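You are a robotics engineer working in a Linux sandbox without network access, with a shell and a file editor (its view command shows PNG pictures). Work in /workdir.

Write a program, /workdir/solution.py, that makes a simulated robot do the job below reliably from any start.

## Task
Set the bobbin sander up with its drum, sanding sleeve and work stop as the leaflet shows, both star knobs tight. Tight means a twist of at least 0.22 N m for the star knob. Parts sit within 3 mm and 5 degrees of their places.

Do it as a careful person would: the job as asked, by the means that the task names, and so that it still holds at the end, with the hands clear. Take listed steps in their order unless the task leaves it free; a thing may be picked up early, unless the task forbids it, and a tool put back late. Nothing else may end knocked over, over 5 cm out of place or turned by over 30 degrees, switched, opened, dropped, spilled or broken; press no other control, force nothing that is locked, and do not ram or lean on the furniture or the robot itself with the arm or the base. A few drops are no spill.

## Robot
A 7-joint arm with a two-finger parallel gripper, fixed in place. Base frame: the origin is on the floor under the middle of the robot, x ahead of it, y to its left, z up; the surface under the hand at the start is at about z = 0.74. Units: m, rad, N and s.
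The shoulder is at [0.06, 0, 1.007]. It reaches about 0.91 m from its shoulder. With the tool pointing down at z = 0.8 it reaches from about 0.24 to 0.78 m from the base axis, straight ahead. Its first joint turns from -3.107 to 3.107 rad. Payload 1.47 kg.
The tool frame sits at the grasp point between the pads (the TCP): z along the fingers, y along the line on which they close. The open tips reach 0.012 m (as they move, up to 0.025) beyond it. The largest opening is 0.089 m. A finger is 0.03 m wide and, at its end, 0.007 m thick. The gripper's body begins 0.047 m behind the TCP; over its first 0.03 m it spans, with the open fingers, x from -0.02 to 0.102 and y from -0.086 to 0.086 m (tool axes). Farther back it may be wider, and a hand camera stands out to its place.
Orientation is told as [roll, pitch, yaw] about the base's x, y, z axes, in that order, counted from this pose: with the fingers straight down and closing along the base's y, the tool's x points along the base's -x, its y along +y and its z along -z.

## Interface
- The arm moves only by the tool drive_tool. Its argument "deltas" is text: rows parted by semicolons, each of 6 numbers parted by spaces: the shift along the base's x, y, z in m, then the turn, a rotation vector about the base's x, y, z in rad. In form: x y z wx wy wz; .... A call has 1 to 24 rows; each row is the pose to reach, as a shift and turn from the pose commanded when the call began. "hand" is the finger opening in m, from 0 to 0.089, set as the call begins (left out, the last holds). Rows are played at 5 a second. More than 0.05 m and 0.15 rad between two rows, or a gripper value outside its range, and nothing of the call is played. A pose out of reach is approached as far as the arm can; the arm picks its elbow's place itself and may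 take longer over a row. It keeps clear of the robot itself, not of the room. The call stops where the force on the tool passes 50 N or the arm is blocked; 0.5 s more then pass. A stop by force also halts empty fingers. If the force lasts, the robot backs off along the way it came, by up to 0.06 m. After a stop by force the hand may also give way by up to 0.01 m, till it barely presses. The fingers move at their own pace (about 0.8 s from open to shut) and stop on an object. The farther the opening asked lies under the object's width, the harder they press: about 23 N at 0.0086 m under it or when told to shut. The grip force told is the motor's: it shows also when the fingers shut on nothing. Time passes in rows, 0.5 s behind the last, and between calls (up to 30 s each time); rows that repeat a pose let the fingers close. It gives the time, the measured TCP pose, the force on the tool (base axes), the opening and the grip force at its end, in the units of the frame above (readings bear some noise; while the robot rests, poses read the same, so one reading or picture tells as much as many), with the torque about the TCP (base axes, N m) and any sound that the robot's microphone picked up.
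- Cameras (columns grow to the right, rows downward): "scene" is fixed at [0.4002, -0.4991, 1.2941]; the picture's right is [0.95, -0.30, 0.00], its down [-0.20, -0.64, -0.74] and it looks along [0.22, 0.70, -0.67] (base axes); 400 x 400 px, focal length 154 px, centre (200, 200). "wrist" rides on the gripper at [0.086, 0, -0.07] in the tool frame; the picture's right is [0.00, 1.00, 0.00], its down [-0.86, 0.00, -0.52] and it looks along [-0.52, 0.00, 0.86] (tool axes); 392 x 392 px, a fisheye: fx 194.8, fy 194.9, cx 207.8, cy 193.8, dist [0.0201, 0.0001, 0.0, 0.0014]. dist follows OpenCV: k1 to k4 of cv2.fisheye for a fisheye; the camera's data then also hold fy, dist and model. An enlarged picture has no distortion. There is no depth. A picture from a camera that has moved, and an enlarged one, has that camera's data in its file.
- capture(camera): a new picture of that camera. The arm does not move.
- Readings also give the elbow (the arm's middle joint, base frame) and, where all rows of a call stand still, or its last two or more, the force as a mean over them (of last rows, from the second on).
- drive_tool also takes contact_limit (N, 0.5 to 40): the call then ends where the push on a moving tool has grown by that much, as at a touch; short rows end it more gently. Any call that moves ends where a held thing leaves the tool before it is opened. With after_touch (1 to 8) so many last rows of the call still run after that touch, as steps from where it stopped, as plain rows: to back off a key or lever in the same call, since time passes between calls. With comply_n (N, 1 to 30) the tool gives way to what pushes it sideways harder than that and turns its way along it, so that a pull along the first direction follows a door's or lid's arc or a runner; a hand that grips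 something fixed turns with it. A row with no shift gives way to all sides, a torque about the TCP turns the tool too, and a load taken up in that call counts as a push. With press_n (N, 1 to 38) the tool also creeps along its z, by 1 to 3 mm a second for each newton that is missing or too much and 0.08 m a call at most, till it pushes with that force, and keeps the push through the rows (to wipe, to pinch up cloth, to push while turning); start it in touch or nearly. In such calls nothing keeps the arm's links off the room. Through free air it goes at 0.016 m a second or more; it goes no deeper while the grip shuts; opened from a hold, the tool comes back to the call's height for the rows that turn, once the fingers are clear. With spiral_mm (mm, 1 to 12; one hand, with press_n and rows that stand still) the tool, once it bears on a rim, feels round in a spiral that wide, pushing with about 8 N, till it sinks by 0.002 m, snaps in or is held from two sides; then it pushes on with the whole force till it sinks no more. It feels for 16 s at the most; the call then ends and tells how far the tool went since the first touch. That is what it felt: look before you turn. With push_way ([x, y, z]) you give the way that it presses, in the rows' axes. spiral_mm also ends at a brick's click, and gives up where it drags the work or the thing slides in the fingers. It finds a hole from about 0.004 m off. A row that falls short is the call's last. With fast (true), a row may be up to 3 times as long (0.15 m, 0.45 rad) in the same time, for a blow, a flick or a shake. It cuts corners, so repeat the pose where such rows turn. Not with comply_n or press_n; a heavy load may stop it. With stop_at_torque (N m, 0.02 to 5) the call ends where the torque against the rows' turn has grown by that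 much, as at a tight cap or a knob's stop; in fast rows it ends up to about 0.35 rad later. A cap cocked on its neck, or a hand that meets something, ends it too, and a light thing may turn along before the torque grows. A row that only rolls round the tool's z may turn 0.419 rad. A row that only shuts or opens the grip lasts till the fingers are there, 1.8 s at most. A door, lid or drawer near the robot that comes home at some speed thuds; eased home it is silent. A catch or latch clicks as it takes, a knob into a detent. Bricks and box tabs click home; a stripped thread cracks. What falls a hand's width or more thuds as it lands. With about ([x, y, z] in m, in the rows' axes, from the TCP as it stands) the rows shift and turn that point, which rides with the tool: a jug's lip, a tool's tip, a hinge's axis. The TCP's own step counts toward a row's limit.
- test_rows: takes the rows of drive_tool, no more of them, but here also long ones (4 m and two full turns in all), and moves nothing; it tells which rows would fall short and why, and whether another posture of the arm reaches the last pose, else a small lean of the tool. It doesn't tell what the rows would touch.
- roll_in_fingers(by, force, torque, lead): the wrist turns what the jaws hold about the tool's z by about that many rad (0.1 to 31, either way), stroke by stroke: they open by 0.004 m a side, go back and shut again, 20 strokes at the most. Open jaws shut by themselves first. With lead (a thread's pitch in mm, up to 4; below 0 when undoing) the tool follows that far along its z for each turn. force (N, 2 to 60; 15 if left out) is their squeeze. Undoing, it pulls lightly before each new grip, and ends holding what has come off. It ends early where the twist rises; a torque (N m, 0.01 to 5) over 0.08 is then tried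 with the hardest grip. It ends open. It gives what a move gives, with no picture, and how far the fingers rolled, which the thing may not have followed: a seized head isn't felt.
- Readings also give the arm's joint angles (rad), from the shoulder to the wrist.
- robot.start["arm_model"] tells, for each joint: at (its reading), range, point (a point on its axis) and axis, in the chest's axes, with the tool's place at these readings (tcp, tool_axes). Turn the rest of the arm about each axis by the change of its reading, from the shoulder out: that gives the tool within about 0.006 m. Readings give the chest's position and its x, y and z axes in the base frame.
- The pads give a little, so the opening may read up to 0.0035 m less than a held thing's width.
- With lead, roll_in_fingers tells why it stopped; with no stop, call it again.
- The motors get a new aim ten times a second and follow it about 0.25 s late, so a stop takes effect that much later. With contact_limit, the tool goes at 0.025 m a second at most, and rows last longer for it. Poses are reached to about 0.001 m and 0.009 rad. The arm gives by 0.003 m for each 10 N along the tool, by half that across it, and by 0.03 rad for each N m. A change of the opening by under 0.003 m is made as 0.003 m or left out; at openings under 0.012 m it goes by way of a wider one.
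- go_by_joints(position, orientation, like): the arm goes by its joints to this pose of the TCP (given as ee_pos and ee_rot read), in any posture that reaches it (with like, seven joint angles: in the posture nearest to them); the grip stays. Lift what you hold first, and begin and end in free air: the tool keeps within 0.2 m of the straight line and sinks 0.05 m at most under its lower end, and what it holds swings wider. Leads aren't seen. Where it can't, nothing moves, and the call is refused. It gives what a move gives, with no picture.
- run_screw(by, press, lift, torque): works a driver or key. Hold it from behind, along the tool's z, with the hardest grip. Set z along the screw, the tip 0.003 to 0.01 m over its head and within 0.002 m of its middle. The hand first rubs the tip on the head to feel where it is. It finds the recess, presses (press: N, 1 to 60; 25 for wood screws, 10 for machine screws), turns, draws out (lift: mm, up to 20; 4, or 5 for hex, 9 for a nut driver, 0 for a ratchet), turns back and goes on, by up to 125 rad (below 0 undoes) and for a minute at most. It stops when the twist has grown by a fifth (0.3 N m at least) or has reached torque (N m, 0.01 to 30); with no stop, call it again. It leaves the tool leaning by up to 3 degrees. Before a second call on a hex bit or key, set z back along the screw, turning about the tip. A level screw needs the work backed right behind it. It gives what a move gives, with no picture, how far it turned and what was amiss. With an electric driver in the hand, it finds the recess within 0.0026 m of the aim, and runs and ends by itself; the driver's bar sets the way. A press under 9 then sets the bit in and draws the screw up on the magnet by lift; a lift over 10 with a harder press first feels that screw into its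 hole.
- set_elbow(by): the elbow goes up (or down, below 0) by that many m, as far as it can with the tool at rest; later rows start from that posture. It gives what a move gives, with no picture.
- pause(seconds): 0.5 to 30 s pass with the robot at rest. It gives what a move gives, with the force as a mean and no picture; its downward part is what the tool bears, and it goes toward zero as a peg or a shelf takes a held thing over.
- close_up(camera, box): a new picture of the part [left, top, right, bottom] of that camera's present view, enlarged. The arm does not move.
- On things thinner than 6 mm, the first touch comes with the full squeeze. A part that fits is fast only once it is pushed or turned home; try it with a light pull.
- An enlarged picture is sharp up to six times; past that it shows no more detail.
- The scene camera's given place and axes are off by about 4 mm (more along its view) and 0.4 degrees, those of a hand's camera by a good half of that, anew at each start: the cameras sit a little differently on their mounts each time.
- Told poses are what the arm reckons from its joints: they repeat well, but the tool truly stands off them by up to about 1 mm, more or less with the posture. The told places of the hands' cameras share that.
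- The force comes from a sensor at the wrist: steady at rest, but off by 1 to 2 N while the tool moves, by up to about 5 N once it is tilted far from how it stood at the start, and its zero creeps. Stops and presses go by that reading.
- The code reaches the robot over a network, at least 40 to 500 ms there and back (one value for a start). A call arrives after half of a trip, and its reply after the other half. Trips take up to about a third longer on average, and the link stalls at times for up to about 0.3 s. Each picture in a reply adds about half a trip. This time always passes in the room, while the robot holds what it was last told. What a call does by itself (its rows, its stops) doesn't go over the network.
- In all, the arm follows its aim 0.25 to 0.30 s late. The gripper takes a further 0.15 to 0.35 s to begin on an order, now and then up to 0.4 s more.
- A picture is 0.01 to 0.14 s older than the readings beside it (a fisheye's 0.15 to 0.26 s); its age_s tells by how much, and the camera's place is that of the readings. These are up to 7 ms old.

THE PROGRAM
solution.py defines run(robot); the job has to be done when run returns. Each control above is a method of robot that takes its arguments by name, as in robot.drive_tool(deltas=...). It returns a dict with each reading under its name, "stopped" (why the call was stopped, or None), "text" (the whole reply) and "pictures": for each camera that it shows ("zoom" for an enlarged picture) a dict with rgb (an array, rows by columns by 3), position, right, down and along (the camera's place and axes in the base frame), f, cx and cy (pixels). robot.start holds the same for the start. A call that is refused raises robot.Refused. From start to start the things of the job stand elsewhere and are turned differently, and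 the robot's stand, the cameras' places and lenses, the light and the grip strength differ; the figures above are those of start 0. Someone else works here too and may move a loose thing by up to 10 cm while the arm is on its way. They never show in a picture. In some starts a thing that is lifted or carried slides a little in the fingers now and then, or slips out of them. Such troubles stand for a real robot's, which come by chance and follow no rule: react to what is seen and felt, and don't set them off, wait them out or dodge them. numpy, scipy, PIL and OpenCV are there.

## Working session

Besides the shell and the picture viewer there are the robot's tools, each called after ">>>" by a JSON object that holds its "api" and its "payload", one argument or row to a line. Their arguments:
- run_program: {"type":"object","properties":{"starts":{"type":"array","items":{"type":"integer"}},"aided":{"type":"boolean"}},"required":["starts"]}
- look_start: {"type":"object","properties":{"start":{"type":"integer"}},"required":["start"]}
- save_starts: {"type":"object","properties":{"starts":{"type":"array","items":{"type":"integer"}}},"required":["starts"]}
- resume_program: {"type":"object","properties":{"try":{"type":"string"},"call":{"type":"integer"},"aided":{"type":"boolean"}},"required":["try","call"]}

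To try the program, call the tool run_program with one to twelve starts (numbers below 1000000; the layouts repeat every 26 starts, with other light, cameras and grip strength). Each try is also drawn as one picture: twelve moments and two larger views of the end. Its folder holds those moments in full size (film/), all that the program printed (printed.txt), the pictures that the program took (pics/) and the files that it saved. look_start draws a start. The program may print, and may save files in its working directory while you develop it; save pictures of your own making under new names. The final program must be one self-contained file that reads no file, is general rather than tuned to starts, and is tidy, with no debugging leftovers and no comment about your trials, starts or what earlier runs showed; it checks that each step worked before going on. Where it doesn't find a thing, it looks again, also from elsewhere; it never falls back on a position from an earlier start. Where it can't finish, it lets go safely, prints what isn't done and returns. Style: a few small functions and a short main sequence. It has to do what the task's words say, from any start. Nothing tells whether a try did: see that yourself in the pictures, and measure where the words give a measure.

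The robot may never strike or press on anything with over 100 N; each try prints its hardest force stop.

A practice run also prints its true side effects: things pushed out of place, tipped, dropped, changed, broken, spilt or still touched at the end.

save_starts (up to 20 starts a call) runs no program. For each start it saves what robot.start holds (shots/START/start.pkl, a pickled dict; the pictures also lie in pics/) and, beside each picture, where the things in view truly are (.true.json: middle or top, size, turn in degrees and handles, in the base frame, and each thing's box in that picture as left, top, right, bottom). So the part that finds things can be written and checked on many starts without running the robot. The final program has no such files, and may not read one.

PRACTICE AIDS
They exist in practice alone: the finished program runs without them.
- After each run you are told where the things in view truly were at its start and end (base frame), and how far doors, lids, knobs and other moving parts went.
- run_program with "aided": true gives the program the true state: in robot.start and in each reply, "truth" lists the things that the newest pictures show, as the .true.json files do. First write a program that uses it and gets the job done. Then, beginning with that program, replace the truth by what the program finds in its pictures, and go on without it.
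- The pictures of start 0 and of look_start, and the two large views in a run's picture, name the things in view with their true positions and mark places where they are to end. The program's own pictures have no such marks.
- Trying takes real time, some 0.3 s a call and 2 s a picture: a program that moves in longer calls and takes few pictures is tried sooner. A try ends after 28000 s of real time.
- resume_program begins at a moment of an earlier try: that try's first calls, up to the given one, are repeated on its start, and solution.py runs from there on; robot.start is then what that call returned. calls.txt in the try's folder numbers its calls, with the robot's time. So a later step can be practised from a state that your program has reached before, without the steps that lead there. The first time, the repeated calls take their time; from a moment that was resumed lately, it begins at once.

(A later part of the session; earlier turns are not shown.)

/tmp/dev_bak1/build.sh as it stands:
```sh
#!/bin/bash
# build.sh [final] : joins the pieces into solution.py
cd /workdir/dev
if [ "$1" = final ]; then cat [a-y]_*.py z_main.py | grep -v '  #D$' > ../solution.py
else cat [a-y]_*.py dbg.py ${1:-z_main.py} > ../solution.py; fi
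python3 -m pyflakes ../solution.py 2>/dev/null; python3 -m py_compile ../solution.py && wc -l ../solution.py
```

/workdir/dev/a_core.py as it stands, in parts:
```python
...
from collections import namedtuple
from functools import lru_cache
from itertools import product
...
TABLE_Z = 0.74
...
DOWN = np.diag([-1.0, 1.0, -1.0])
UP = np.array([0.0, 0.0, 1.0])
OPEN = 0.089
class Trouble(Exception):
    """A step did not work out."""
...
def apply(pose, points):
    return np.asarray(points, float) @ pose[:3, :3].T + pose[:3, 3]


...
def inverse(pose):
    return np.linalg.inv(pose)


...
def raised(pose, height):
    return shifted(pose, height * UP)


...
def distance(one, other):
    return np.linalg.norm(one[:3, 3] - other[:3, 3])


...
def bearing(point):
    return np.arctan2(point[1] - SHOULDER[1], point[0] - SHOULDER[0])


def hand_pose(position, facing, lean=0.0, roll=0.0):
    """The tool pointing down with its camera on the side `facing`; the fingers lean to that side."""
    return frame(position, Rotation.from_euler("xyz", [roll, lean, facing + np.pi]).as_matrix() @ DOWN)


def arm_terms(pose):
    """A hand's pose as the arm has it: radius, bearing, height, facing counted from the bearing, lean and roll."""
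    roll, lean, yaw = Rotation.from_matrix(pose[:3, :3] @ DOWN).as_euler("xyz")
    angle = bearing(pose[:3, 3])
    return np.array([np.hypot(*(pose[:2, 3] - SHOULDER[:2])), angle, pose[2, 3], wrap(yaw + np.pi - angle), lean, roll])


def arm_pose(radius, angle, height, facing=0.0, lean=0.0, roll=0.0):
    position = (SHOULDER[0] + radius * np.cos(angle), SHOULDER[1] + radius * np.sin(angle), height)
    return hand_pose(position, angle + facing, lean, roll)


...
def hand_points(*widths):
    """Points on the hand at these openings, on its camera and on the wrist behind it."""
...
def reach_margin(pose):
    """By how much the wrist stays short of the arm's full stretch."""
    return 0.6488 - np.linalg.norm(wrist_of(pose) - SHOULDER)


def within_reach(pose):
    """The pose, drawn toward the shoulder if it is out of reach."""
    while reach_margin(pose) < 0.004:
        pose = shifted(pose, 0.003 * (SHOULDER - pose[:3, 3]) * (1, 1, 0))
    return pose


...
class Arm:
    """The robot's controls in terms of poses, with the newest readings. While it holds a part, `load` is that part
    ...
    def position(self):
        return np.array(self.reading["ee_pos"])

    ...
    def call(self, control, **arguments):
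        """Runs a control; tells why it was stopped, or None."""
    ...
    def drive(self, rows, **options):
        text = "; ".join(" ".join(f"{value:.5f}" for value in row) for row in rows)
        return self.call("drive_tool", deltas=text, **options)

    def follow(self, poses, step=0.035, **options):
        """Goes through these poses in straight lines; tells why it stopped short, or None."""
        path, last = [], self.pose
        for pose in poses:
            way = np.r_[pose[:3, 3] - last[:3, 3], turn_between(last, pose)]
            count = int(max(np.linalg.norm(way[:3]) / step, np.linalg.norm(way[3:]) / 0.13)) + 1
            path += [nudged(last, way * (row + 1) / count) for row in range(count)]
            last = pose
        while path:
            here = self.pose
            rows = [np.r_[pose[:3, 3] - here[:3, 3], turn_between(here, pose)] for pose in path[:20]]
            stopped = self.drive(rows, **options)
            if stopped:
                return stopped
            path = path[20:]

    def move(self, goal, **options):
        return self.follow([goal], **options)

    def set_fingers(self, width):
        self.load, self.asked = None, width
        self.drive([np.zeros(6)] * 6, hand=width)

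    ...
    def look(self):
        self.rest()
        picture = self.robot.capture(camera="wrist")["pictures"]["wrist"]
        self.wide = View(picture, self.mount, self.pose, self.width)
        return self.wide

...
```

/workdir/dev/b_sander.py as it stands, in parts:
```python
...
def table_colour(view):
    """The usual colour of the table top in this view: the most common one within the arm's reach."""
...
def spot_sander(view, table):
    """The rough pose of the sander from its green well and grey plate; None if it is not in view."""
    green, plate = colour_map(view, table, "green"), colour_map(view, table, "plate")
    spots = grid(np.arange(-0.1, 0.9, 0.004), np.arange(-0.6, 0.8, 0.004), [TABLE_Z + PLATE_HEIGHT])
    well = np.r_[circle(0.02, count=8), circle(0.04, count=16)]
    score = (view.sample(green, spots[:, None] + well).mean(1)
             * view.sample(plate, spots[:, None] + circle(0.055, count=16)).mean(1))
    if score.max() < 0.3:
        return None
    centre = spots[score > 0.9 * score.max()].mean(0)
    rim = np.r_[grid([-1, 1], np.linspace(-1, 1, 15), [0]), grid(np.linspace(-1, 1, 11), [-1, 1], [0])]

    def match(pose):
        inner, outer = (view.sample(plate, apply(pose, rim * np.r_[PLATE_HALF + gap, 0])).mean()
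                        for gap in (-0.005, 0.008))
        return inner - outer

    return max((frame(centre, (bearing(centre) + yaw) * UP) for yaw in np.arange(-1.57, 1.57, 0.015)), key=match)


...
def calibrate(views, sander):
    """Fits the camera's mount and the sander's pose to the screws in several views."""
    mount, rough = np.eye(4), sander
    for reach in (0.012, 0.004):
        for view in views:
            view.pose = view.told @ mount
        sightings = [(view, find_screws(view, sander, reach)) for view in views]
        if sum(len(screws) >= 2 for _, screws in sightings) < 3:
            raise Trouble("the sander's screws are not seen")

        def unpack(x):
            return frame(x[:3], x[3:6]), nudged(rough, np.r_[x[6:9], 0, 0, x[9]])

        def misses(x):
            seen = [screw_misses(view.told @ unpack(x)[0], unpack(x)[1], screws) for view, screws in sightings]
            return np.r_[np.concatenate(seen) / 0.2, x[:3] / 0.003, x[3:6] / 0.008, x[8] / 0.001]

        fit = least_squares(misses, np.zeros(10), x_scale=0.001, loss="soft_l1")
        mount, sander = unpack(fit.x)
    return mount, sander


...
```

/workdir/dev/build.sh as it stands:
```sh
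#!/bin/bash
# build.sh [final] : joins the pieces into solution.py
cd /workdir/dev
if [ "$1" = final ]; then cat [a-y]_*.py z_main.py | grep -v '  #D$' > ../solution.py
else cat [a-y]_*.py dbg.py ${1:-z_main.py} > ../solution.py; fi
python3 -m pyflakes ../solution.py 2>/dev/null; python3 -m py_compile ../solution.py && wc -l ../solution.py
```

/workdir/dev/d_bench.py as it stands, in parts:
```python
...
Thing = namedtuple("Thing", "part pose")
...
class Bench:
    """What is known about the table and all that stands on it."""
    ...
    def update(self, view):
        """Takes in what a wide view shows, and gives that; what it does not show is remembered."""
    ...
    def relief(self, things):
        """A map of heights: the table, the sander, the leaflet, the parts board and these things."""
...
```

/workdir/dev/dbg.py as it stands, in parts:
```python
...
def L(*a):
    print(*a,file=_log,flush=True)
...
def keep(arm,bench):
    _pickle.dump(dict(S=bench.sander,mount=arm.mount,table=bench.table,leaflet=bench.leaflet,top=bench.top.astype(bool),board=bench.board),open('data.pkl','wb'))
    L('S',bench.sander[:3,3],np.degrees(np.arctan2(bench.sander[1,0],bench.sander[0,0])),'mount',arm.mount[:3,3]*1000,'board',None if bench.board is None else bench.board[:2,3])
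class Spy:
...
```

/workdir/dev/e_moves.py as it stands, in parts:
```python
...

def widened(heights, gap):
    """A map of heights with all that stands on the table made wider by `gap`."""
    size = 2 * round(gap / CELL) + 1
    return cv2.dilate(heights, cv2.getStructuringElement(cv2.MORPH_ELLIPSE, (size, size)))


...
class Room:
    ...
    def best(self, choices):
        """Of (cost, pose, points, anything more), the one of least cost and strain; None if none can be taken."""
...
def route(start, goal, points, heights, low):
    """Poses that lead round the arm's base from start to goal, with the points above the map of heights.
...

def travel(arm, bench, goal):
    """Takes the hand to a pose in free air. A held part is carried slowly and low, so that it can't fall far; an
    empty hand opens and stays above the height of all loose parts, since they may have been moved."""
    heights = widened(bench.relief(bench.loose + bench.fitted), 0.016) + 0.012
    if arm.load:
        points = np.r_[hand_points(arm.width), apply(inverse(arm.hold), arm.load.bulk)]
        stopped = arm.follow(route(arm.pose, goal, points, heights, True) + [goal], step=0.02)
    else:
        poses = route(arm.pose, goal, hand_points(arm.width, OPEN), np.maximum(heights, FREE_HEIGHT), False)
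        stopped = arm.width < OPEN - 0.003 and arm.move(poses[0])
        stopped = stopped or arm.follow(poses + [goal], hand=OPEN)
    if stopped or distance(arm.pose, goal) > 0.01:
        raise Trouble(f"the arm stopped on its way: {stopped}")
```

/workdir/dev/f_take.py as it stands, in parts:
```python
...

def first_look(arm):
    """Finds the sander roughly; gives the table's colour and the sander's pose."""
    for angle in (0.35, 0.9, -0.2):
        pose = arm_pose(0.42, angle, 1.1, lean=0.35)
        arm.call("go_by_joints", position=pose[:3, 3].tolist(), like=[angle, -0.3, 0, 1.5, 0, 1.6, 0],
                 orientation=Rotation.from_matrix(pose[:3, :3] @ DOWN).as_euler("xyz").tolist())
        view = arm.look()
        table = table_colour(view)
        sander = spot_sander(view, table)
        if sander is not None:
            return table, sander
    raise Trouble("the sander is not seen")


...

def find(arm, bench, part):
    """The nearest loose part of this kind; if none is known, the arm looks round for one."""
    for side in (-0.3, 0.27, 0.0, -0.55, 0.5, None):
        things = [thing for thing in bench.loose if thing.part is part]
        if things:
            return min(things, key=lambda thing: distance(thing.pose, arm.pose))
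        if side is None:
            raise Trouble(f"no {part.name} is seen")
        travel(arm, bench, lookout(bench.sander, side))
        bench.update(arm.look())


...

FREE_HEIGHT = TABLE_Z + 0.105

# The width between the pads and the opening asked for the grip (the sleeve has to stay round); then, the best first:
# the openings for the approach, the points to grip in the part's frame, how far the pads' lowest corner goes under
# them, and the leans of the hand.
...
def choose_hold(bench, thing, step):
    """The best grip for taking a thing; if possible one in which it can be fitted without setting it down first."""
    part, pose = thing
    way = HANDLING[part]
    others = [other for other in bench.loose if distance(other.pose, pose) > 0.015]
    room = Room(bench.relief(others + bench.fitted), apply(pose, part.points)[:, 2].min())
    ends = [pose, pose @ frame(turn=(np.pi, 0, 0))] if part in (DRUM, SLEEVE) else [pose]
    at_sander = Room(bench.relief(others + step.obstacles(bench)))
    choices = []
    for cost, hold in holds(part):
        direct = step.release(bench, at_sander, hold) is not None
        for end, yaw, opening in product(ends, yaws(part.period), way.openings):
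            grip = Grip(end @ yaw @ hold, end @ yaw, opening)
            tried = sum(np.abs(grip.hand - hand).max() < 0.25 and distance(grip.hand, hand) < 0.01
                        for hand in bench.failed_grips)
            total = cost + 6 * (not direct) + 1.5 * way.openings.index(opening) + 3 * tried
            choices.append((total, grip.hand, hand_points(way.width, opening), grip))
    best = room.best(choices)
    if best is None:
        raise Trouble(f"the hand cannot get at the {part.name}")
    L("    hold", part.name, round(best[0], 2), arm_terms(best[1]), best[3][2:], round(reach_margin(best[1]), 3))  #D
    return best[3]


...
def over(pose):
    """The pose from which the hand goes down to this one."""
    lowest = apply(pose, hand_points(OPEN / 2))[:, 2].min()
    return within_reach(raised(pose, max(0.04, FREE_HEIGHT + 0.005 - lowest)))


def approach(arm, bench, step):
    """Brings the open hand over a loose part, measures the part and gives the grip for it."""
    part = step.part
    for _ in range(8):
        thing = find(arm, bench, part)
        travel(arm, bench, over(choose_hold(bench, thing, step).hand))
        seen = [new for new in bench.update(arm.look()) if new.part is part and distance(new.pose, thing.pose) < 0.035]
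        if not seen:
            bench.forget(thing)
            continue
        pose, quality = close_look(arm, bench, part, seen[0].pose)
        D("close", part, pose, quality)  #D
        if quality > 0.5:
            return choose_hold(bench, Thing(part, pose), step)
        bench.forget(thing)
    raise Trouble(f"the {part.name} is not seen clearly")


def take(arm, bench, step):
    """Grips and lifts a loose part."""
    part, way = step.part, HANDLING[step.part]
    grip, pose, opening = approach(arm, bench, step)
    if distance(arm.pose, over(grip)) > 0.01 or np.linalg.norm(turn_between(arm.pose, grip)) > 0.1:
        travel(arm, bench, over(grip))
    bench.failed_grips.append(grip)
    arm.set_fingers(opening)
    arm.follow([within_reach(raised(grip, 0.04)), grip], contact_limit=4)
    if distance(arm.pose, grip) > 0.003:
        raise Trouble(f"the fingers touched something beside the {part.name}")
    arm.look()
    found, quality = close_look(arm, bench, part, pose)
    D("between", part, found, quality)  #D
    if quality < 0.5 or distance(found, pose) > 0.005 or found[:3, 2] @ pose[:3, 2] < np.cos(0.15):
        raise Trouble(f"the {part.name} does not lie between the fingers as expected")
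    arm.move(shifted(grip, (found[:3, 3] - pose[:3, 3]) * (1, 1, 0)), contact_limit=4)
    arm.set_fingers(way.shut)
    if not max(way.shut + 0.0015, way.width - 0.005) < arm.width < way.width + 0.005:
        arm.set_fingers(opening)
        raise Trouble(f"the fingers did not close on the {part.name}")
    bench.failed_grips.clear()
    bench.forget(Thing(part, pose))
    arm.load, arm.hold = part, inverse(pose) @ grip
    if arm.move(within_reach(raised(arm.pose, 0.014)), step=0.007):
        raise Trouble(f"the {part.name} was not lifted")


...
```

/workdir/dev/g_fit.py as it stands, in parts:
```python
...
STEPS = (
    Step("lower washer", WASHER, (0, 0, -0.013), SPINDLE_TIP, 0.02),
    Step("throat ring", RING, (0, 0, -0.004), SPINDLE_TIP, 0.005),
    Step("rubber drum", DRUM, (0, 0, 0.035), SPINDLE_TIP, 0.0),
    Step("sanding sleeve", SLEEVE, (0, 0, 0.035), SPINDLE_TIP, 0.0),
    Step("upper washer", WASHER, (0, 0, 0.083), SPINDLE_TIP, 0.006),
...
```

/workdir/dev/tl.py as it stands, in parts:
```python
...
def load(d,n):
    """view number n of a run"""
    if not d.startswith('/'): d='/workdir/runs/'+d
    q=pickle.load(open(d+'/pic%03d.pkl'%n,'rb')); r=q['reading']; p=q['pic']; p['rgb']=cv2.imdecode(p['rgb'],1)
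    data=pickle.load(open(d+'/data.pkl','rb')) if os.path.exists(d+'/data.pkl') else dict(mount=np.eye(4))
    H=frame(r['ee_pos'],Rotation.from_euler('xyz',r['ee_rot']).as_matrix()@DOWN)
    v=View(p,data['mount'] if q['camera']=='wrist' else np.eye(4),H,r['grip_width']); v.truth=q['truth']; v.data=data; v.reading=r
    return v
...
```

```bash
cd /workdir; cp -r dev /tmp/dev_bak2; python3 - <<'E'
import re
def sub(f,a,b):
    s=open('dev/'+f).read(); assert s.count(a)==1,(f,a,s.count(a)); open('dev/'+f,'w').write(s.replace(a,b))
sub('a_core.py','''            stopped = self.drive(rows, **options)
            if stopped:
                return stopped
            path = path[20:]
''','''            stopped = self.drive(rows, **options)
            if stopped or distance(self.pose, path[len(rows) - 1]) > 0.01:
                return stopped or "it fell short"
            path = path[20:]
''')
sub('a_core.py','''    def set_fingers(self, width):''','''    def go_home(self, angle):
        """Goes by the joints to a high pose at this bearing, in the arm's plain posture."""
        pose = arm_pose(0.42, angle, 1.1, lean=0.35)
        self.call("go_by_joints", position=pose[:3, 3].tolist(), like=[angle, -0.5, 0, 2.2, 0, 1.1, 0],
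                  orientation=Rotation.from_matrix(pose[:3, :3] @ DOWN).as_euler("xyz").tolist())

    def set_fingers(self, width):''')
sub('f_take.py','''        pose = arm_pose(0.42, angle, 1.1, lean=0.35)
        arm.call("go_by_joints", position=pose[:3, 3].tolist(), like=[angle, -0.3, 0, 1.5, 0, 1.6, 0],
                 orientation=Rotation.from_matrix(pose[:3, :3] @ DOWN).as_euler("xyz").tolist())
''','''        arm.go_home(angle)
''')
s=open('dev/e_moves.py').read()
s=s[:s.index('def travel(')]+'''def fly(arm, heights, goal):
    """Lifts and opens the empty hand and takes it to a pose, above the height of all loose parts, since they may
    have been moved. Tells why it stopped short, or None."""
    poses = route(arm.pose, goal, hand_points(arm.width, OPEN), np.maximum(heights, FREE_HEIGHT), False)
    stopped = arm.width < OPEN - 0.003 and arm.move(poses[0])
    return stopped or arm.follow(poses + [goal], hand=OPEN)


def travel(arm, bench, goal):
    """Takes the hand to a pose in free air. A held part is carried slowly and low, so that it can't fall far.
    With the hand empty, an arm whose joints have wound up goes by way of its home pose."""
    heights = widened(bench.relief(bench.loose + bench.fitted), 0.016) + 0.012
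    if arm.load:
        points = np.r_[hand_points(arm.width), apply(inverse(arm.hold), arm.load.bulk)]
        stopped = arm.follow(route(arm.pose, goal, points, heights, True) + [goal], step=0.02)
    else:
        if max(abs(arm.reading["joint angles"][joint]) for joint in (2, 4)) > 1.1:
            fly(arm, heights, arm_pose(0.45, bearing(arm.position), 1.1, lean=0.7))
            if arm.position[2] > 1.0:
                arm.go_home(bearing(arm.position))
        stopped = fly(arm, heights, goal)
    if stopped:
        raise Trouble(f"the arm stopped on its way: {stopped}")
'''
s=s.replace('''def widened(''','''FREE_HEIGHT = TABLE_Z + 0.105


def widened(''',1)
open('dev/e_moves.py','w').write(s)
sub('f_take.py','''FREE_HEIGHT = TABLE_Z + 0.105

''','')
sub('f_take.py','''    """The best grip for taking a thing; if possible one in which it can be fitted without setting it down first."""''',
'''    """The best grip for taking a thing, or None; if possible one in which it can be fitted without a regrip."""''')
sub('f_take.py','''    if best is None:
        raise Trouble(f"the hand cannot get at the {part.name}")
    L("    hold", part.name, round(best[0], 2), arm_terms(best[1]), best[3][2:], round(reach_margin(best[1]), 3))  #D
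    return best[3]
''','''    L("    hold", part.name, *([round(best[0], 2), arm_terms(best[1]), best[3][2:], round(reach_margin(best[1]), 3)] if best else ["NONE"]))  #D
    return best and best[3]
''')
sub('f_take.py','''        travel(arm, bench, over(choose_hold(bench, thing, step).hand))
''','''        grip, spot = choose_hold(bench, thing, step), thing.pose[:3, 3]
        travel(arm, bench, over(grip.hand if grip else hand_pose(spot, bearing(spot), 0.5)))
''')
sub('f_take.py','''    """Brings the open hand over a loose part, measures the part and gives the grip for it."""''','''    """Brings the open hand over a loose part and measures where the part lies."""''')
sub('f_take.py','''            return choose_hold(bench, Thing(part, pose), step)
''','''            return Thing(part, pose)
''')
sub('f_take.py','''    grip, pose, opening = approach(arm, bench, step)
''','''    choice = choose_hold(bench, approach(arm, bench, step), step)
    if choice is None:
        raise Trouble(f"the hand cannot get at the {part.name}")
    grip, pose, opening = choice
''')
E
cat dev/ex5.py; cat dev/z_main.py
```

```text
def run(robot):
    robot = Spy(robot); arm = Arm(robot)
    def yaw():
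        t=[t for t in robot.capture(camera='wrist')['truth'] if t['name']=='star knob' and t['centre'][2]>0.8]
        return t[0]['yaw'],t[0]['centre'][2]
    print(yaw())
    for tq in (0.33,0.4,0.5,0.5,0.6,0.8,1.0,1.5):
        s=arm.call('roll_in_fingers',by=np.pi,torque=tq,lead=1.25)
        print(tq,yaw(),arm.reading['ee_rot'][2],s,[l for l in arm.reading['text'].split('\n') if l.startswith(('sound','heard','fingers','strokes'))])
        if not s: break
def run(robot):
    robot = Spy(robot)  #D
    arm = Arm(robot)
    remaining = list(STEPS)
    try:
        bench = survey(arm)
        keep(arm, bench)  #D
        while remaining:
            L("STEP", remaining[0].name)  #D
            fit(arm, bench, remaining[0])
            remaining.pop(0)
        print("The sander is set up.")
    except Trouble as trouble:
        print(f"Stopped, as {trouble}. Not done:", ", ".join(step.name for step in remaining))
    arm.move(within_reach(raised(arm.pose, max(0, 1.02 - arm.position[2]))))
```

```bash
cd /workdir; python3 - <<'E'
def sub(f,a,b):
    s=open('dev/'+f).read(); assert s.count(a)==1,(f,a,s.count(a)); open('dev/'+f,'w').write(s.replace(a,b))
s=open('dev/f_take.py').read()
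i,j=s.index('def first_look('),s.index('def find(arm')
s=s[:i]+'''def measure_sander(arm):
    """Finds the sander, and measures it and the camera's mount; gives the table's colour and the sander's pose."""
    for angle in (0.35, 0.9, -0.2, 0.6, 0.1):
        arm.go_home(angle)
        table = table_colour(arm.look())
        sander = spot_sander(arm.wide, table)
        if sander is None:
            continue
        views = []
        for facing, lean in ((0, 0.7), (1, 0), (2, 0), (0, 0), (-2, 0), (-1, 0)):
            arm.move(within_reach(hand_pose(sander[:3, 3] + 0.19 * UP, bearing(sander[:3, 3]) + facing, lean)))
            views.append(arm.look())
        fit = calibrate(views, sander)
        if fit:
            arm.mount, sander = fit
            return table, sander
        arm.move(lookout(sander, 0))
    raise Trouble("the sander is not seen clearly")


def lookout(sander, side):
    """A pose from which the camera overlooks the bench to one side of the sander."""
    return arm_pose(0.46, bearing(apply(sander, (0, side, 0))), 1.06, lean=0.45)


def survey(arm):
    """Takes stock of the bench."""
    table, sander = measure_sander(arm)
    views = []
    for side in (-0.3, 0.0, 0.27):
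        arm.move(lookout(sander, side))
        views.append(arm.look())
    bench = Bench(table, sander, views)
    for view in views[1:2] + views[::2]:
        bench.update(view)
    return bench


'''+s[j:]
open('dev/f_take.py','w').write(s)
sub('b_sander.py','''            raise Trouble("the sander's screws are not seen")''','''            return None''')
sub('b_sander.py','''to the screws in several views."""''','''to the screws in several views; None if too few are seen."""''')
open('dev/z_main.py','w').write('''

def run(robot):
    robot = Spy(robot)  #D
    arm, remaining = Arm(robot), list(STEPS)
    try:
        bench = survey(arm)
        keep(arm, bench)  #D
        while remaining:
            L("STEP", remaining[0].name)  #D
            fit(arm, bench, remaining[0])
            remaining.pop(0)
        print("The sander is set up.")
    except Trouble as trouble:
        print(f"Stopped, as {trouble}. Not done:", ", ".join(step.name for step in remaining))
    with suppress(Trouble):
        arm.move(within_reach(raised(arm.pose, max(0, 1.02 - arm.position[2]))))
''')
sub('a_core.py','from functools','from contextlib import suppress\nfrom functools')
E
dev/build.sh
```

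```text
1401 ../solution.py
```

>>> {"api": "run_program", "payload": {
  "starts": [2,3,5,6],
  "aided": true
}}

```text
start 2: the program ran to its end; ended at 1050 s after 436 calls; force stops 0; side effects: none; picture: runs/016_start2/film.png
truly, at the start (base frame, m): drum washer middle [0.482, 0.308, 0.765], turned -84.0 degrees; throat ring middle [0.583, 0.273, 0.766], turned -84.0 degrees; rubber drum middle [0.492, -0.353, 0.785], turned -114.0 degrees; sanding sleeve middle [0.58, -0.323, 0.785], turned 146.0 degrees; drum washer middle [0.49, 0.22, 0.765], turned -84.0 degrees; work stop middle [0.558, -0.21, 0.751], turned -61.0 degrees; star knob middle [0.698, -0.247, 0.753], turned 90.0 degrees; star knob middle [0.4, -0.198, 0.753], turned 94.0 degrees; parts board middle [0.54, 0.269, 0.753], turned -84.0 degrees
truly, at the end (base frame, m): drum washer middle [0.605, 0.01, 0.849], turned -125.0 degrees; throat ring middle [0.605, 0.01, 0.762], turned -96.0 degrees; sanding sleeve middle [0.605, 0.01, 0.801], turned 177.0 degrees; work stop middle [0.606, 0.111, 0.777], turned 90.0 degrees; star knob middle [0.605, 0.01, 0.865], turned 100.0 degrees; star knob middle [0.567, 0.11, 0.801], turned 134.0 degrees; parts board middle [0.54, 0.269, 0.753], turned -84.0 degrees; leaflet middle [0.88, -0.046, 0.873], turned -81.0 degrees
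Trying again, as the fingers touched something beside the work stop.
The sander is set up.

start 3: the program ran to its end; ended at 937 s after 418 calls; force stops 0; side effects: none; picture: runs/016_start3/film.png
truly, at the start (base frame, m): drum washer middle [0.416, 0.299, 0.765], turned -72.0 degrees; throat ring middle [0.522, 0.287, 0.766], turned -72.0 degrees; rubber drum middle [0.76, -0.233, 0.785], turned -102.0 degrees; sanding sleeve middle [0.351, -0.28, 0.785], turned -73.0 degrees; drum washer middle [0.442, 0.216, 0.765], turned -72.0 degrees; work stop middle [0.604, -0.212, 0.751], turned 120.0 degrees; star knob middle [0.606, -0.333, 0.753], turned 123.0 degrees; star knob middle [0.495, -0.307, 0.753], turned -20.0 degrees; parts board middle [0.481, 0.274, 0.753], turned -72.0 degrees
truly, at the end (base frame, m): drum washer middle [0.605, 0.01, 0.849], turned -110.0 degrees; throat ring middle [0.605, 0.011, 0.766], turned -102.0 degrees; sanding sleeve middle [0.606, 0.01, 0.801], turned -36.0 degrees; work stop middle [0.605, 0.11, 0.777], turned 90.0 degrees; star knob middle [0.567, 0.11, 0.801], turned -168.0 degrees; star knob middle [0.605, 0.01, 0.865], turned -30.0 degrees; parts board middle [0.481, 0.274, 0.753], turned -72.0 degrees; leaflet middle [0.853, 0.109, 0.873], turned -73.0 degrees
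The sander is set up.

start 5: the program ran to its end; ended at 1028 s after 458 calls; force stops 0; side effects: none; picture: runs/016_start5/film.png
truly, at the start (base frame, m): drum washer middle [0.559, 0.409, 0.765], turned -104.0 degrees; throat ring middle [0.643, 0.343, 0.766], turned -104.0 degrees; rubber drum middle [0.45, -0.333, 0.785], turned 119.0 degrees; sanding sleeve middle [0.836, -0.247, 0.785], turned 67.0 degrees; drum washer middle [0.538, 0.323, 0.765], turned -104.0 degrees; work stop middle [0.567, -0.131, 0.751], turned -112.0 degrees; star knob middle [0.635, -0.33, 0.753], turned 126.0 degrees; star knob middle [0.44, -0.212, 0.753], turned -13.0 degrees; parts board middle [0.601, 0.353, 0.753], turned -104.0 degrees
truly, at the end (base frame, m): drum washer middle [0.605, 0.06, 0.849], turned -143.0 degrees; throat ring middle [0.605, 0.06, 0.762], turned -131.0 degrees; sanding sleeve middle [0.605, 0.06, 0.801], turned 79.0 degrees; work stop middle [0.606, 0.161, 0.777], turned -90.0 degrees; star knob middle [0.567, 0.16, 0.801], turned -166.0 degrees; star knob middle [0.605, 0.06, 0.865], turned -30.0 degrees; parts board middle [0.601, 0.353, 0.753], turned -104.0 degrees; leaflet middle [0.892, 0.164, 0.873], turned -93.0 degrees
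Trying again, as the lower washer is not on its seat.
The sander is set up.

start 6: the program ran to its end; ended at 1210 s after 595 calls; force stops 0; side effects: none; picture: runs/016_start6/film.png
truly, at the start (base frame, m): drum washer middle [0.258, 0.61, 0.765], turned -30.0 degrees; throat ring middle [0.345, 0.671, 0.766], turned -30.0 degrees; rubber drum middle [0.704, 0.164, 0.785], turned 116.0 degrees; sanding sleeve middle [0.783, 0.25, 0.785], turned 48.0 degrees; drum washer middle [0.334, 0.565, 0.765], turned -30.0 degrees; work stop middle [0.611, 0.296, 0.751], turned -50.0 degrees; star knob middle [0.729, 0.09, 0.753], turned 153.0 degrees; star knob middle [0.484, 0.146, 0.753], turned 18.0 degrees
truly, at the end (base frame, m): drum washer middle [0.492, 0.435, 0.849], turned -43.0 degrees; throat ring middle [0.492, 0.435, 0.762], turned -56.0 degrees; sanding sleeve middle [0.491, 0.435, 0.801], turned 73.0 degrees; work stop middle [0.421, 0.506, 0.777], turned -45.0 degrees; star knob middle [0.394, 0.479, 0.801], turned 179.0 degrees; star knob middle [0.491, 0.435, 0.865], turned 10.0 degrees; parts board middle [0.324, 0.635, 0.753], turned -30.0 degrees; leaflet middle [0.708, 0.625, 0.873], turned -46.0 degrees
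Trying again, as the washer slipped out of the fingers.
Trying again, as the spindle's star knob is not on its seat.
Trying again, as the arm stopped on its way: it fell short.
The sander is set up.
```

```bash
cd /workdir; dev/lg 016_start3 "STEP throat" 75 | grep -v pause | cut -c1-220 | tail -42; dev/sm 016_start3 | grep -A1 "check" | cut -c1-200
```

```text
    held throat ring @97 [0.6043 0.0106 0.8778] q=1.00 tilt=[0.2 0.1] off=[-0.5 -0.8 -0.1] rot=[-0.5  0.3 -0. ] | true [0.605, 0.011, 0.878] tilt 0 yaw -102.0 err=[-0.7 -0.4 -0.2]
    line_up 0.46 0.004 [ 0.0179 -0.2178 -0.1746]
  #98 drive {'cl': 4, 'n': 10} t=153.8 p=[0.5987, -0.0266, 0.8051] r=[-0.007, 0.801, 3.135] F=[-0.4, -0.1, -0.4] w=0.016 g=21.0 
    left 0.1 try 0 [-0.4 -0.1 -0.4]
    held throat ring @101 [0.6044 0.0106 0.7784] q=0.85 tilt=[ 0.  -0.1] off=[-0.4  0.3  0.1] rot=[ 0.3 -0.2  0. ] | true [0.606, 0.01, 0.779] tilt 0 yaw -102.0 err=[-1.6  0.6 -0.6]
    line_up 0.34 0.004 [-0.5925 -0.4492 -0.0423]
  #102 drive {'cl': 4, 'n': 2} t=157.0 p=[0.5984, -0.0263, 0.7941] r=[-0.007, 0.813, -3.14] F=[-0.6, 0.1, 1.1] w=0.0165 g=20.5 stopped in row 2: CONTACT
    left 2.9 try 0 [-0.6  0.1  1.1]
    lowered throat ring @105 [0.6043 0.0109 0.7675] q=0.00 tilt=[-0.7 -0.1] | true [0.605, 0.011, 0.768] tilt 3 yaw -102.0 err=[-0.7 -0.1 -0.5]
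  #106 drive {'hand': 0.0255, 'n': 6} t=161.5 p=[0.5984, -0.0262, 0.7941] r=[-0.007, 0.808, -3.14] F=[-0.4, -0.3, -0.1] w=0.0252 g=0.0
  #107 drive {'n': 4} t=163.1 p=[0.5979, -0.0268, 0.9057] r=[-0.007, 0.808, -3.14] F=[-0.1, -0.3, -0.4] w=0.0252 g=0.0 
  #108 drive {'hand': 0.089, 'n': 14} t=168.3 p=[0.6046, 0.0113, 0.9295] r=[0.002, 0.0, -3.124] F=[0.2, -0.6, -0.3] w=0.0885 g=0.0 
    check throat ring @111 [0.6051 0.011  0.7635] q=0.74 tilt=[-0.1 -1.5] off=[0.3 0.2 2.7] rot=[ 1.5 -0.1 -0. ] | true [0.605, 0.011, 0.766] tilt 6 yaw -102.0 err=[ 0.1  0.  -2.5]
    colour 0.94
STEP rubber drum
    hold rubber drum 0.7 [ 0.7316 -0.3203  0.828  -0.0288  0.3501 -0.    ] (0.07,) 0.073
  #112 drive {'hand': 0.089, 'n': 20} t=174.9 p=[0.7542, -0.2303, 0.8767] r=[0.0, 0.344, 2.793] F=[0.0, -0.2, -0.6] w=0.0885 g=0.0 
    spot work stop [ 0.6035 -0.211   0.7509] 1.0 0.7 0.88 True
    spot rubber drum [ 0.7595 -0.2322  0.7849] 1.0 0.89 0.89 True
    close rubber drum @116 [ 0.7591 -0.2323  0.785 ] q=0.81 tilt=[ 0. -0.] | true [0.76, -0.233, 0.785] tilt 0 yaw -102.0 err=[-0.9  0.7  0. ]
    hold rubber drum 0.7 [ 0.7323 -0.3206  0.828  -0.0284  0.3497  0.0001] (0.07,) 0.072
  #117 drive {'hand': 0.07, 'n': 6} t=181.2 p=[0.7549, -0.2302, 0.8775] r=[0.0, 0.344, 2.795] F=[0.0, 0.0, -0.6] w=0.0703 g=0.0
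  #118 drive {'cl': 4, 'n': 3} t=183.7 p=[0.7547, -0.231, 0.8278] r=[-0.002, 0.354, 2.793] F=[0.6, -0.4, -0.8] w=0.0703 g=0.1 
    between rubber drum @122 [ 0.7592 -0.2325  0.785 ] q=0.87 tilt=[ 0. -0.] | true [0.76, -0.233, 0.785] tilt 0 yaw -102.0 err=[-0.8  0.5  0. ]
  #123 drive {'cl': 4, 'n': 1} t=187.1 p=[0.7549, -0.2308, 0.8283] r=[0.007, 0.349, 2.796] F=[0.7, -0.2, -0.7] w=0.0703 g=0.2 
  #124 drive {'hand': 0.039, 'n': 6} t=189.5 p=[0.755, -0.2305, 0.8286] r=[0.005, 0.351, 2.789] F=[0.8, -0.2, 1.7] w=0.0451 g=15.5
  #125 drive {'n': 3} t=190.7 p=[0.7544, -0.2309, 0.8414] r=[0.005, 0.349, 2.787] F=[0.1, -0.6, -2.5] w=0.0451 g=15.4 
  #126 drive {'n': 20} t=195.4 p=[0.6422, -0.0328, 0.9665] r=[-0.004, 0.349, 3.066] F=[0.2, -0.5, -2.4] w=0.0448 g=15.0 
  #127 drive {'n': 5} t=197.0 p=[0.6009, 0.0117, 0.9605] r=[0.005, 0.352, -3.141] F=[0.5, -0.3, -2.3] w=0.0448 g=14.4 
    held rubber drum @131 [0.6058 0.0109 0.9161] q=0.69 tilt=[-0.9  0.8] off=[ 0.2 -0.4 -1.6] rot=[-0.6 -0.7 -0. ] | true [0.606, 0.011, 0.916] tilt 1 yaw -79.0 err=[-0.2 -0.1  0.1]
    line_up 1.12 0.022 [ 0.0091 -0.2727  0.3746]
  #132 drive {'cl': 4, 'n': 1} t=200.8 p=[0.6001, 0.01, 0.9639] r=[-0.014, 0.339, 3.14] F=[0.2, -0.2, -2.1] w=0.0448 g=14.7 
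    held rubber drum @136 [0.6043 0.0105 0.9191] q=0.73 tilt=[-0.3 -0.1] off=[ 0.2  0.1 -0.6] rot=[ 0.  -0.2  0. ] | true [0.605, 0.01, 0.92] tilt 0 yaw -79.0 err=[-0.7  0.5 -0.9]
    line_up 0.51 0.006 [-0.0427 -0.0976  0.1905]
  #137 drive {'cl': 4, 'n': 13} t=209.3 p=[0.6009, 0.0109, 0.8451] r=[-0.009, 0.328, -3.138] F=[0.2, -0.4, -0.3] w=0.0468 g=25.9 stopped in row 13: CONTACT
    left 1.1 try 0 [ 0.2 -0.4 -0.3]
    lowered rubber drum @139 [0.6047 0.0111 0.7998] q=0.00 tilt=[0.4 0.1] | true [0.605, 0.011, 0.801] tilt 0 yaw -78.0 err=[-0.3  0.1 -1.2]
  #140 drive {'hand': 0.0558, 'n': 6} t=212.7 p=[0.6009, 0.011, 0.8451] r=[-0.009, 0.328, -3.138] F=[0.0, -0.2, -0.3] w=0.0557 g=0.1
  #141 drive {'n': 1} t=213.7 p=[0.601, 0.0106, 0.8709] r=[-0.009, 0.33, -3.14] F=[0.4, -0.7, -0.9] w=0.0557 g=0.1 
  #142 drive {'hand': 0.089, 'n': 6} t=215.7 p=[0.6041, 0.0112, 0.9293] r=[-0.005, 0.0, -3.124] F=[0.6, -0.9, -0.6] w=0.0885 g=0.0 
    check rubber drum @145 [0.6042 0.0108 0.8006] q=0.82 tilt=[ 0.  -0.1] off=[-0.3  0.1  0.9] rot=[ 0.1  0.  -0. ] | true [0.605, 0.01, 0.801] tilt 0 yaw -78.0 err=[-0.8  0.8 -0.4]
    colour 0.54
    check washer @77 [0.6038 0.0108 0.75  ] q=0.63 tilt=[1.9 0.3] off=[-0.7 -0.2 -1.7] rot=[-0.3  1.9  0. ] | [0.605, 0.01, 0.753] tilt 0 yaw -117.0 err=[-1.2  0.8 -3. ]
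    colour 1.0
--
    check throat ring @111 [0.6051 0.011  0.7635] q=0.74 tilt=[-0.1 -1.5] off=[0.3 0.2 2.7] rot=[ 1.5 -0.1 -0. ] | [0.605, 0.011, 0.766] tilt 6 yaw -102.0 err=[ 0.1  0.  -2.5]
    colour 0.94
--
    check rubber drum @145 [0.6042 0.0108 0.8006] q=0.82 tilt=[ 0.  -0.1] off=[-0.3  0.1  0.9] rot=[ 0.1  0.  -0. ] | [0.605, 0.01, 0.801] tilt 0 yaw -78.0 err=[-0.8  0.8 -0.4]
    colour 0.54
--
    check sanding sleeve @173 [0.6041 0.0112 0.7994] q=0.88 tilt=[-0.6  0. ] off=[-0.7  0.4 -0.4] rot=[-0.  -0.6 -0. ] | [0.605, 0.011, 0.801] tilt 0 yaw -33.0 err=[-0.9  0.2 -1.6]
    colour 0.83
--
    check washer @209 [0.6045 0.0108 0.8491] q=0.89 tilt=[-0.7 -0.2] off=[-0.1 -0.2  1.3] rot=[ 0.2 -0.7  0. ] | [0.605, 0.01, 0.849] tilt 0 yaw -111.0 err=[-0.5  0.8  0.1]
    colour 1.0
--
    check star knob @238 [0.6051 0.0109 0.8729] q=0.81 tilt=[-0.1 -0.1] off=[ 0.5 -0.2  8.6] rot=[ 0.1 -0.1 -0.7] | [0.605, 0.01, 0.873] tilt 0 yaw 0.0 err=[ 0.1  0.9 -0.1]
    colour 0.99
--
    check star knob @285 [0.6047 0.0108 0.8647] q=0.65 tilt=[0.4 0.5] off=[ 0.2 -0.3  0.6] rot=[ -0.6   0.3 -28. ] | [0.605, 0.01, 0.865] tilt 0 yaw -30.0 err=[-0.3  0.8 -0.3]
    colour 1.0
--
    check work stop @330 [0.6025 0.1098 0.7744] q=0.96 tilt=[-0.  -0.3] off=[-2.2 -0.9 -1.8] rot=[ 0.3 -0.   0. ] | [0.605, 0.11, 0.777] tilt 0 yaw 90.0 err=[-2.5 -0.2 -2.6]
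    colour 0.99
--
    check star knob @368 [0.5667 0.111  0.8077] q=0.72 tilt=[-1.2 -0.9] off=[-0.   0.2  7.1] rot=[ 0.7 -1.3 17.7] | [0.567, 0.11, 0.809] tilt 0 yaw -160.0 err=[-0.3  1.  -1.3]
    colour 0.95
--
    check star knob @417 [0.5668 0.1109 0.8007] q=0.73 tilt=[-1.  -0.4] off=[0.3 0.  0.2] rot=[ 0.3 -1.  11.4] | [0.567, 0.11, 0.801] tilt 0 yaw -168.0 err=[-0.2  0.9 -0.3]
    colour 0.93
```

```bash
cd /workdir; for r in 2 5 6; do echo == $r; grep -B14 -A6 "TROUBLE" runs/016_start$r/log.txt | sed 's/ T=\[[^]]*\]//; s/ mean force.*\]//; s/contact_limit/cl/' | grep -v "pause\|capture\|close_up" | cut -c1-260; done
```

```text
== 2
    colour 1.0
STEP work stop
    hold work stop 0.0 [ 0.5474 -0.3808  0.7727  0.8854  0.7     0.0001] (0.058,) 0.254
  #283 drive {'hand': 0.089, 'n': 19} t=634.6 p=[0.5684, -0.2038, 0.8784] r=[-0.009, 0.7, -2.646] F=[-0.4, 0.4, -0.4] w=0.0888 g=0.0 J=[-0.6, 0.2, 0.1, 2.2, 1.1, 0.7, -1.9] 
    spot work stop [ 0.557  -0.2095  0.7508] 1.0 0.79 0.89 True
    close work stop @287 [ 0.557  -0.2096  0.751 ] q=0.87 tilt=[-0. -0.] | true [0.558, -0.21, 0.751] tilt 0 yaw -61.0 err=[-1.   0.4  0. ]
    hold work stop 0.0 [ 0.5366 -0.4057  0.7727  0.9124  0.7004 -0.    ] (0.058,) 0.261
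  #288 drive {'hand': 0.089, 'n': 4} t=639.8 p=[0.5531, -0.2117, 0.8784] r=[0.004, 0.702, -2.632] F=[-0.4, 0.3, -0.7] w=0.0888 g=0.0 J=[-0.6, 0.2, 0.0, 2.2, 1.1, 0.7, -1.9] 
  #289 drive {'hand': 0.058, 'n': 6} t=642.2 p=[0.5532, -0.2116, 0.8783] r=[0.002, 0.702, -2.632] F=[-0.3, 0.4, -0.8] w=0.0576 g=0.0 J=[-0.6, 0.2, 0.0, 2.2, 1.1, 0.7, -1.9]
  #290 drive {'cl': 4, 'n': 4} t=647.3 p=[0.554, -0.2121, 0.7816] r=[0.0, 0.701, -2.634] F=[0.0, 0.4, -0.4] w=0.0576 g=0.1 J=[-0.6, 0.4, 0.1, 2.2, 1.3, 0.6, -2.2] stopped in row 4: CONTACT
TROUBLE the fingers touched something beside the work stop
    NOTE work stop [0.474, -0.219, 0.751] tilt 0
== 5
  #71 drive {'n': 3} t=107.9 p=[0.6029, 0.0591, 0.871] r=[-0.007, 0.62, -3.142] F=[0.3, 0.2, 0.3] w=0.0604 g=0.1 J=[1.0, 0.3, -0.7, 2.3, 1.1, -0.0, -0.7] 
  #72 drive {'hand': 0.089, 'n': 14} t=112.7 p=[0.5084, 0.0492, 1.1005] r=[0.0, 0.698, -3.03] F=[-0.2, 0.1, -0.2] w=0.0888 g=0.1 J=[0.7, -0.7, -0.5, 2.4, -0.6, 0.7, 0.5] 
  #73 go_by {} t=114.4 p=[0.4778, 0.046, 1.1001] r=[0.0, 0.349, -3.033] F=[0.1, 0.0, 0.1] w=0.0888 g=0.0 J=[0.1, -0.5, 0.0, 2.2, 0.0, 1.0, -0.0] 
  #74 drive {'hand': 0.089, 'n': 11} t=117.5 p=[0.6045, 0.0601, 0.929] r=[0.0, 0.0, -3.03] F=[0.1, 0.2, -0.2] w=0.0888 g=0.0 J=[0.1, 0.3, 0.0, 1.8, -0.0, 1.1, 0.0] 
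    check washer @78 [0.6023 0.0604 0.7478] q=0.75 tilt=[-4.2 -0.2] off=[-2.3  0.  -3.7] rot=[ 0.1 -4.2 -0. ] | true [0.605, 0.06, 0.753] tilt 0 yaw -139.0 err=[-2.7  0.4 -5.2]
    colour 1.0
    spot throat ring [0.6396 0.3462 0.7615] 1.0 0.82 0.61 True
    spot work stop [ 0.5673 -0.1301  0.7509] 1.0 0.55 0.67 True
    spot star knob [0.6154 0.0746 0.7795] 1.0 0.5 0.42 False
    spot washer [0.605  0.0608 0.7576] 1.0 0.91 0.58 True
TROUBLE the lower washer is not on its seat
    NOTE drum washer [0.605, 0.06, 0.753] tilt 0
    NOTE drum washer [0.605, 0.06, 0.753] tilt 0
== 6
    spot washer [0.2579 0.6105 0.7653] 1.0 0.67 0.64 True
    close washer @72 [0.2578 0.6101 0.765 ] q=0.77 tilt=[ 0.7 -1.6] | true [0.258, 0.61, 0.765] tilt 0 yaw -30.0 err=[-0.2  0.1  0. ]
    hold washer 0.0 [ 0.6376  1.2567  0.784  -0.0356  0.7223 -0.028 ] (0.068,) 0.222
  #73 drive {'hand': 0.068, 'n': 6} t=97.8 p=[0.2572, 0.6091, 0.878] r=[0.004, 0.698, -1.916] F=[0.2, 0.2, -0.3] w=0.0679 g=0.1 J=[1.3, 0.4, -0.1, 2.1, -0.1, -0.1, 0.1]
  #74 drive {'cl': 4, 'n': 4} t=102.2 p=[0.2567, 0.6062, 0.7839] r=[-0.028, 0.717, -1.918] F=[0.0, 0.3, -0.1] w=0.0679 g=0.0 J=[1.3, 0.6, -0.0, 2.1, -0.1, -0.3, 0.1] 
    between washer @77 [0.2578 0.6102 0.765 ] q=0.87 tilt=[ 0.7 -1.6] | true [0.258, 0.61, 0.765] tilt 0 yaw -30.0 err=[-0.2  0.2  0. ]
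  #78 drive {'cl': 4, 'n': 1} t=104.3 p=[0.2571, 0.6067, 0.7844] r=[-0.026, 0.728, -1.917] F=[0.2, 0.3, -0.1] w=0.0679 g=0.0 J=[1.3, 0.7, -0.0, 2.1, -0.1, -0.4, 0.1] 
  #79 drive {'hand': 0.043, 'n': 6} t=106.7 p=[0.257, 0.6067, 0.7844] r=[-0.026, 0.726, -1.917] F=[-0.2, 0.5, -0.3] w=0.0523 g=24.4 J=[1.3, 0.7, -0.0, 2.1, -0.1, -0.4, 0.1]
  #80 drive {'n': 3} t=108.0 p=[0.2576, 0.6068, 0.798] r=[-0.026, 0.726, -1.917] F=[0.2, 0.4, -1.7] w=0.0523 g=25.1 J=[1.3, 0.6, -0.0, 2.1, -0.1, -0.3, 0.1] 
  #81 drive {'n': 20} t=110.6 p=[0.2892, 0.4675, 0.8055] r=[-0.016, 0.719, -2.049] F=[0.5, -0.1, -0.5] w=0.0429 g=0.1 J=[1.2, 0.4, -0.1, 2.6, -0.1, -0.5, 0.1] stopped in row 11: the held thing left the tool; the commanded pose is now the measured one
TROUBLE the washer slipped out of the fingers
    NOTE drum washer [0.272, 0.506, 0.743] tilt 0
    NOTE drum washer [0.272, 0.506, 0.743] tilt 0
--
  #367 roll_ {'by': 3.1416, 'torque': 0.4, 'lead': 1.25} t=643.2 p=[0.4917, 0.4349, 0.8896] r=[-0.002, 0.007, 2.361] F=[-0.1, 0.0, -0.1] w=0.0608 g=0.0 J=[0.8, 0.6, -0.0, 1.5, -0.0, 1.1, 1.6] fingers rolled: 3.142 strokes: 2
  #368 drive {'hand': 0.054, 'n': 20} t=647.8 p=[0.4918, 0.4356, 0.8892] r=[0.005, -0.005, -1.718] F=[-0.2, 0.1, -0.1] w=0.0534 g=0.0 J=[0.5, 0.6, 0.4, 1.5, -0.2, 1.1, -0.5] 
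  #369 drive {'hand': 0.054, 'n': 8} t=650.0 p=[0.4924, 0.436, 0.889] r=[-0.004, 0.003, -0.777] F=[-0.5, 0.0, 0.3] w=0.0534 g=0.1 J=[0.4, 0.6, 0.5, 1.5, -0.3, 1.1, -1.4] 
  #370 roll_ {'by': 3.1416, 'torque': 0.4, 'lead': 1.25} t=662.9 p=[0.4914, 0.436, 0.8886] r=[-0.004, 0.0, -1.143] F=[-0.2, -0.3, 0.0] w=0.0608 g=0.0 J=[0.4, 0.6, 0.5, 1.5, -0.3, 1.1, -1.0] fingers rolled: 0.175 strokes: 2 stopped: the twist at the wrist rose 
  #371 roll_ {'by': 3.1416, 'torque': 0.4, 'lead': 1.25} t=677.8 p=[0.4913, 0.4363, 0.8885] r=[-0.002, -0.004, -1.29] F=[-0.3, 0.0, -0.2] w=0.0608 g=0.1 J=[0.4, 0.6, 0.4, 1.5, -0.3, 1.1, -0.9] fingers rolled: 0.524 strokes: 2 stopped: the twist at the wrist ro
    strokes 12
  #372 drive {'n': 1} t=678.7 p=[0.4913, 0.4361, 0.8926] r=[-0.002, -0.004, -1.29] F=[-0.7, -0.2, -0.2] w=0.0608 g=0.0 J=[0.4, 0.6, 0.4, 1.5, -0.3, 1.1, -0.9] 
  #373 drive {'hand': 0.089, 'n': 13} t=682.5 p=[0.4916, 0.4358, 0.9309] r=[0.003, 0.004, -2.348] F=[-0.2, 0.0, -0.2] w=0.0889 g=0.0 J=[0.6, 0.5, 0.3, 1.4, -0.2, 1.2, 0.1] 
    check star knob @376 [0.4917 0.436  0.8654] q=0.54 tilt=[-0.4 -0.5] off=[0.1 0.4 0. ] rot=[  0.2  -0.6 -23.2] | true [0.491, 0.435, 0.865] tilt 0 yaw 17.0 err=[0.7 1.  0.4]
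    colour 1.0
    spot work stop [0.3728 0.6188 0.7511] 1.0 0.52 0.44 False
TROUBLE the spindle's star knob is not on its seat
    NOTE drum washer [0.492, 0.435, 0.849] tilt 0
    NOTE throat ring [0.492, 0.435, 0.762] tilt 0
--
    close star knob @441 [0.7296 0.0905 0.7535] q=0.50 tilt=[-0. -0.] | true [0.729, 0.09, 0.753] tilt 0 yaw 153.0 err=[0.6 0.5 0.5]
    hold star knob 0.0 [0.6757 0.1343 0.7758 0.4479 0.0006 0.0001] (0.056,) 0.049
  #442 drive {'hand': 0.056, 'n': 6} t=784.8 p=[0.7281, 0.0905, 0.8737] r=[-0.001, 0.005, -2.525] F=[-0.3, 0.0, -0.1] w=0.0558 g=0.1 J=[0.0, 0.8, 0.1, 1.1, -0.1, 1.2, -0.4]
  #443 drive {'cl': 4, 'n': 4} t=789.5 p=[0.7295, 0.0905, 0.7758] r=[0.002, -0.005, -2.56] F=[0.1, -0.2, -0.3] w=0.0558 g=0.2 J=[0.1, 0.9, 0.1, 1.2, -0.1, 1.0, -0.4] 
    between star knob @446 [0.7293 0.0904 0.7535] q=0.76 tilt=[0. 0.] | true [0.729, 0.09, 0.753] tilt 0 yaw 153.0 err=[0.3 0.4 0.5]
  #447 drive {'cl': 4, 'n': 1} t=792.0 p=[0.7292, 0.0903, 0.7757] r=[-0.004, 0.002, -2.562] F=[-0.1, 0.0, -0.2] w=0.0558 g=0.1 J=[0.1, 0.9, 0.1, 1.2, -0.1, 1.0, -0.4] 
  #448 drive {'hand': 0.024, 'n': 6} t=794.4 p=[0.7292, 0.0904, 0.7757] r=[-0.004, 0.002, -2.56] F=[-0.1, -0.1, -0.1] w=0.0351 g=27.3 J=[0.1, 0.9, 0.1, 1.2, -0.1, 1.0, -0.4]
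  #449 drive {'n': 3} t=795.6 p=[0.7295, 0.09, 0.7898] r=[-0.004, 0.002, -2.56] F=[-0.2, 0.0, -0.6] w=0.0351 g=27.7 J=[0.1, 0.9, 0.1, 1.2, -0.1, 1.0, -0.4] 
  #450 drive {'n': 20} t=800.3 p=[0.5907, 0.3445, 0.8227] r=[0.005, -0.002, -2.426] F=[-0.3, 0.2, -0.5] w=0.0351 g=27.6 J=[0.4, 0.7, 0.2, 1.5, -0.2, 1.0, -0.0] 
  #451 drive {'n': 14} t=803.7 p=[0.5144, 0.4184, 0.9153] r=[0.046, 0.014, -2.377] F=[23.7, -16.9, 2.6] w=0.0351 g=27.5 J=[0.6, 0.5, 0.2, 1.5, -0.2, 1.1, 0.1] 
TROUBLE the arm stopped on its way: it fell short
    NOTE drum washer [0.492, 0.435, 0.849] tilt 0
    NOTE throat ring [0.492, 0.435, 0.762] tilt 0
```

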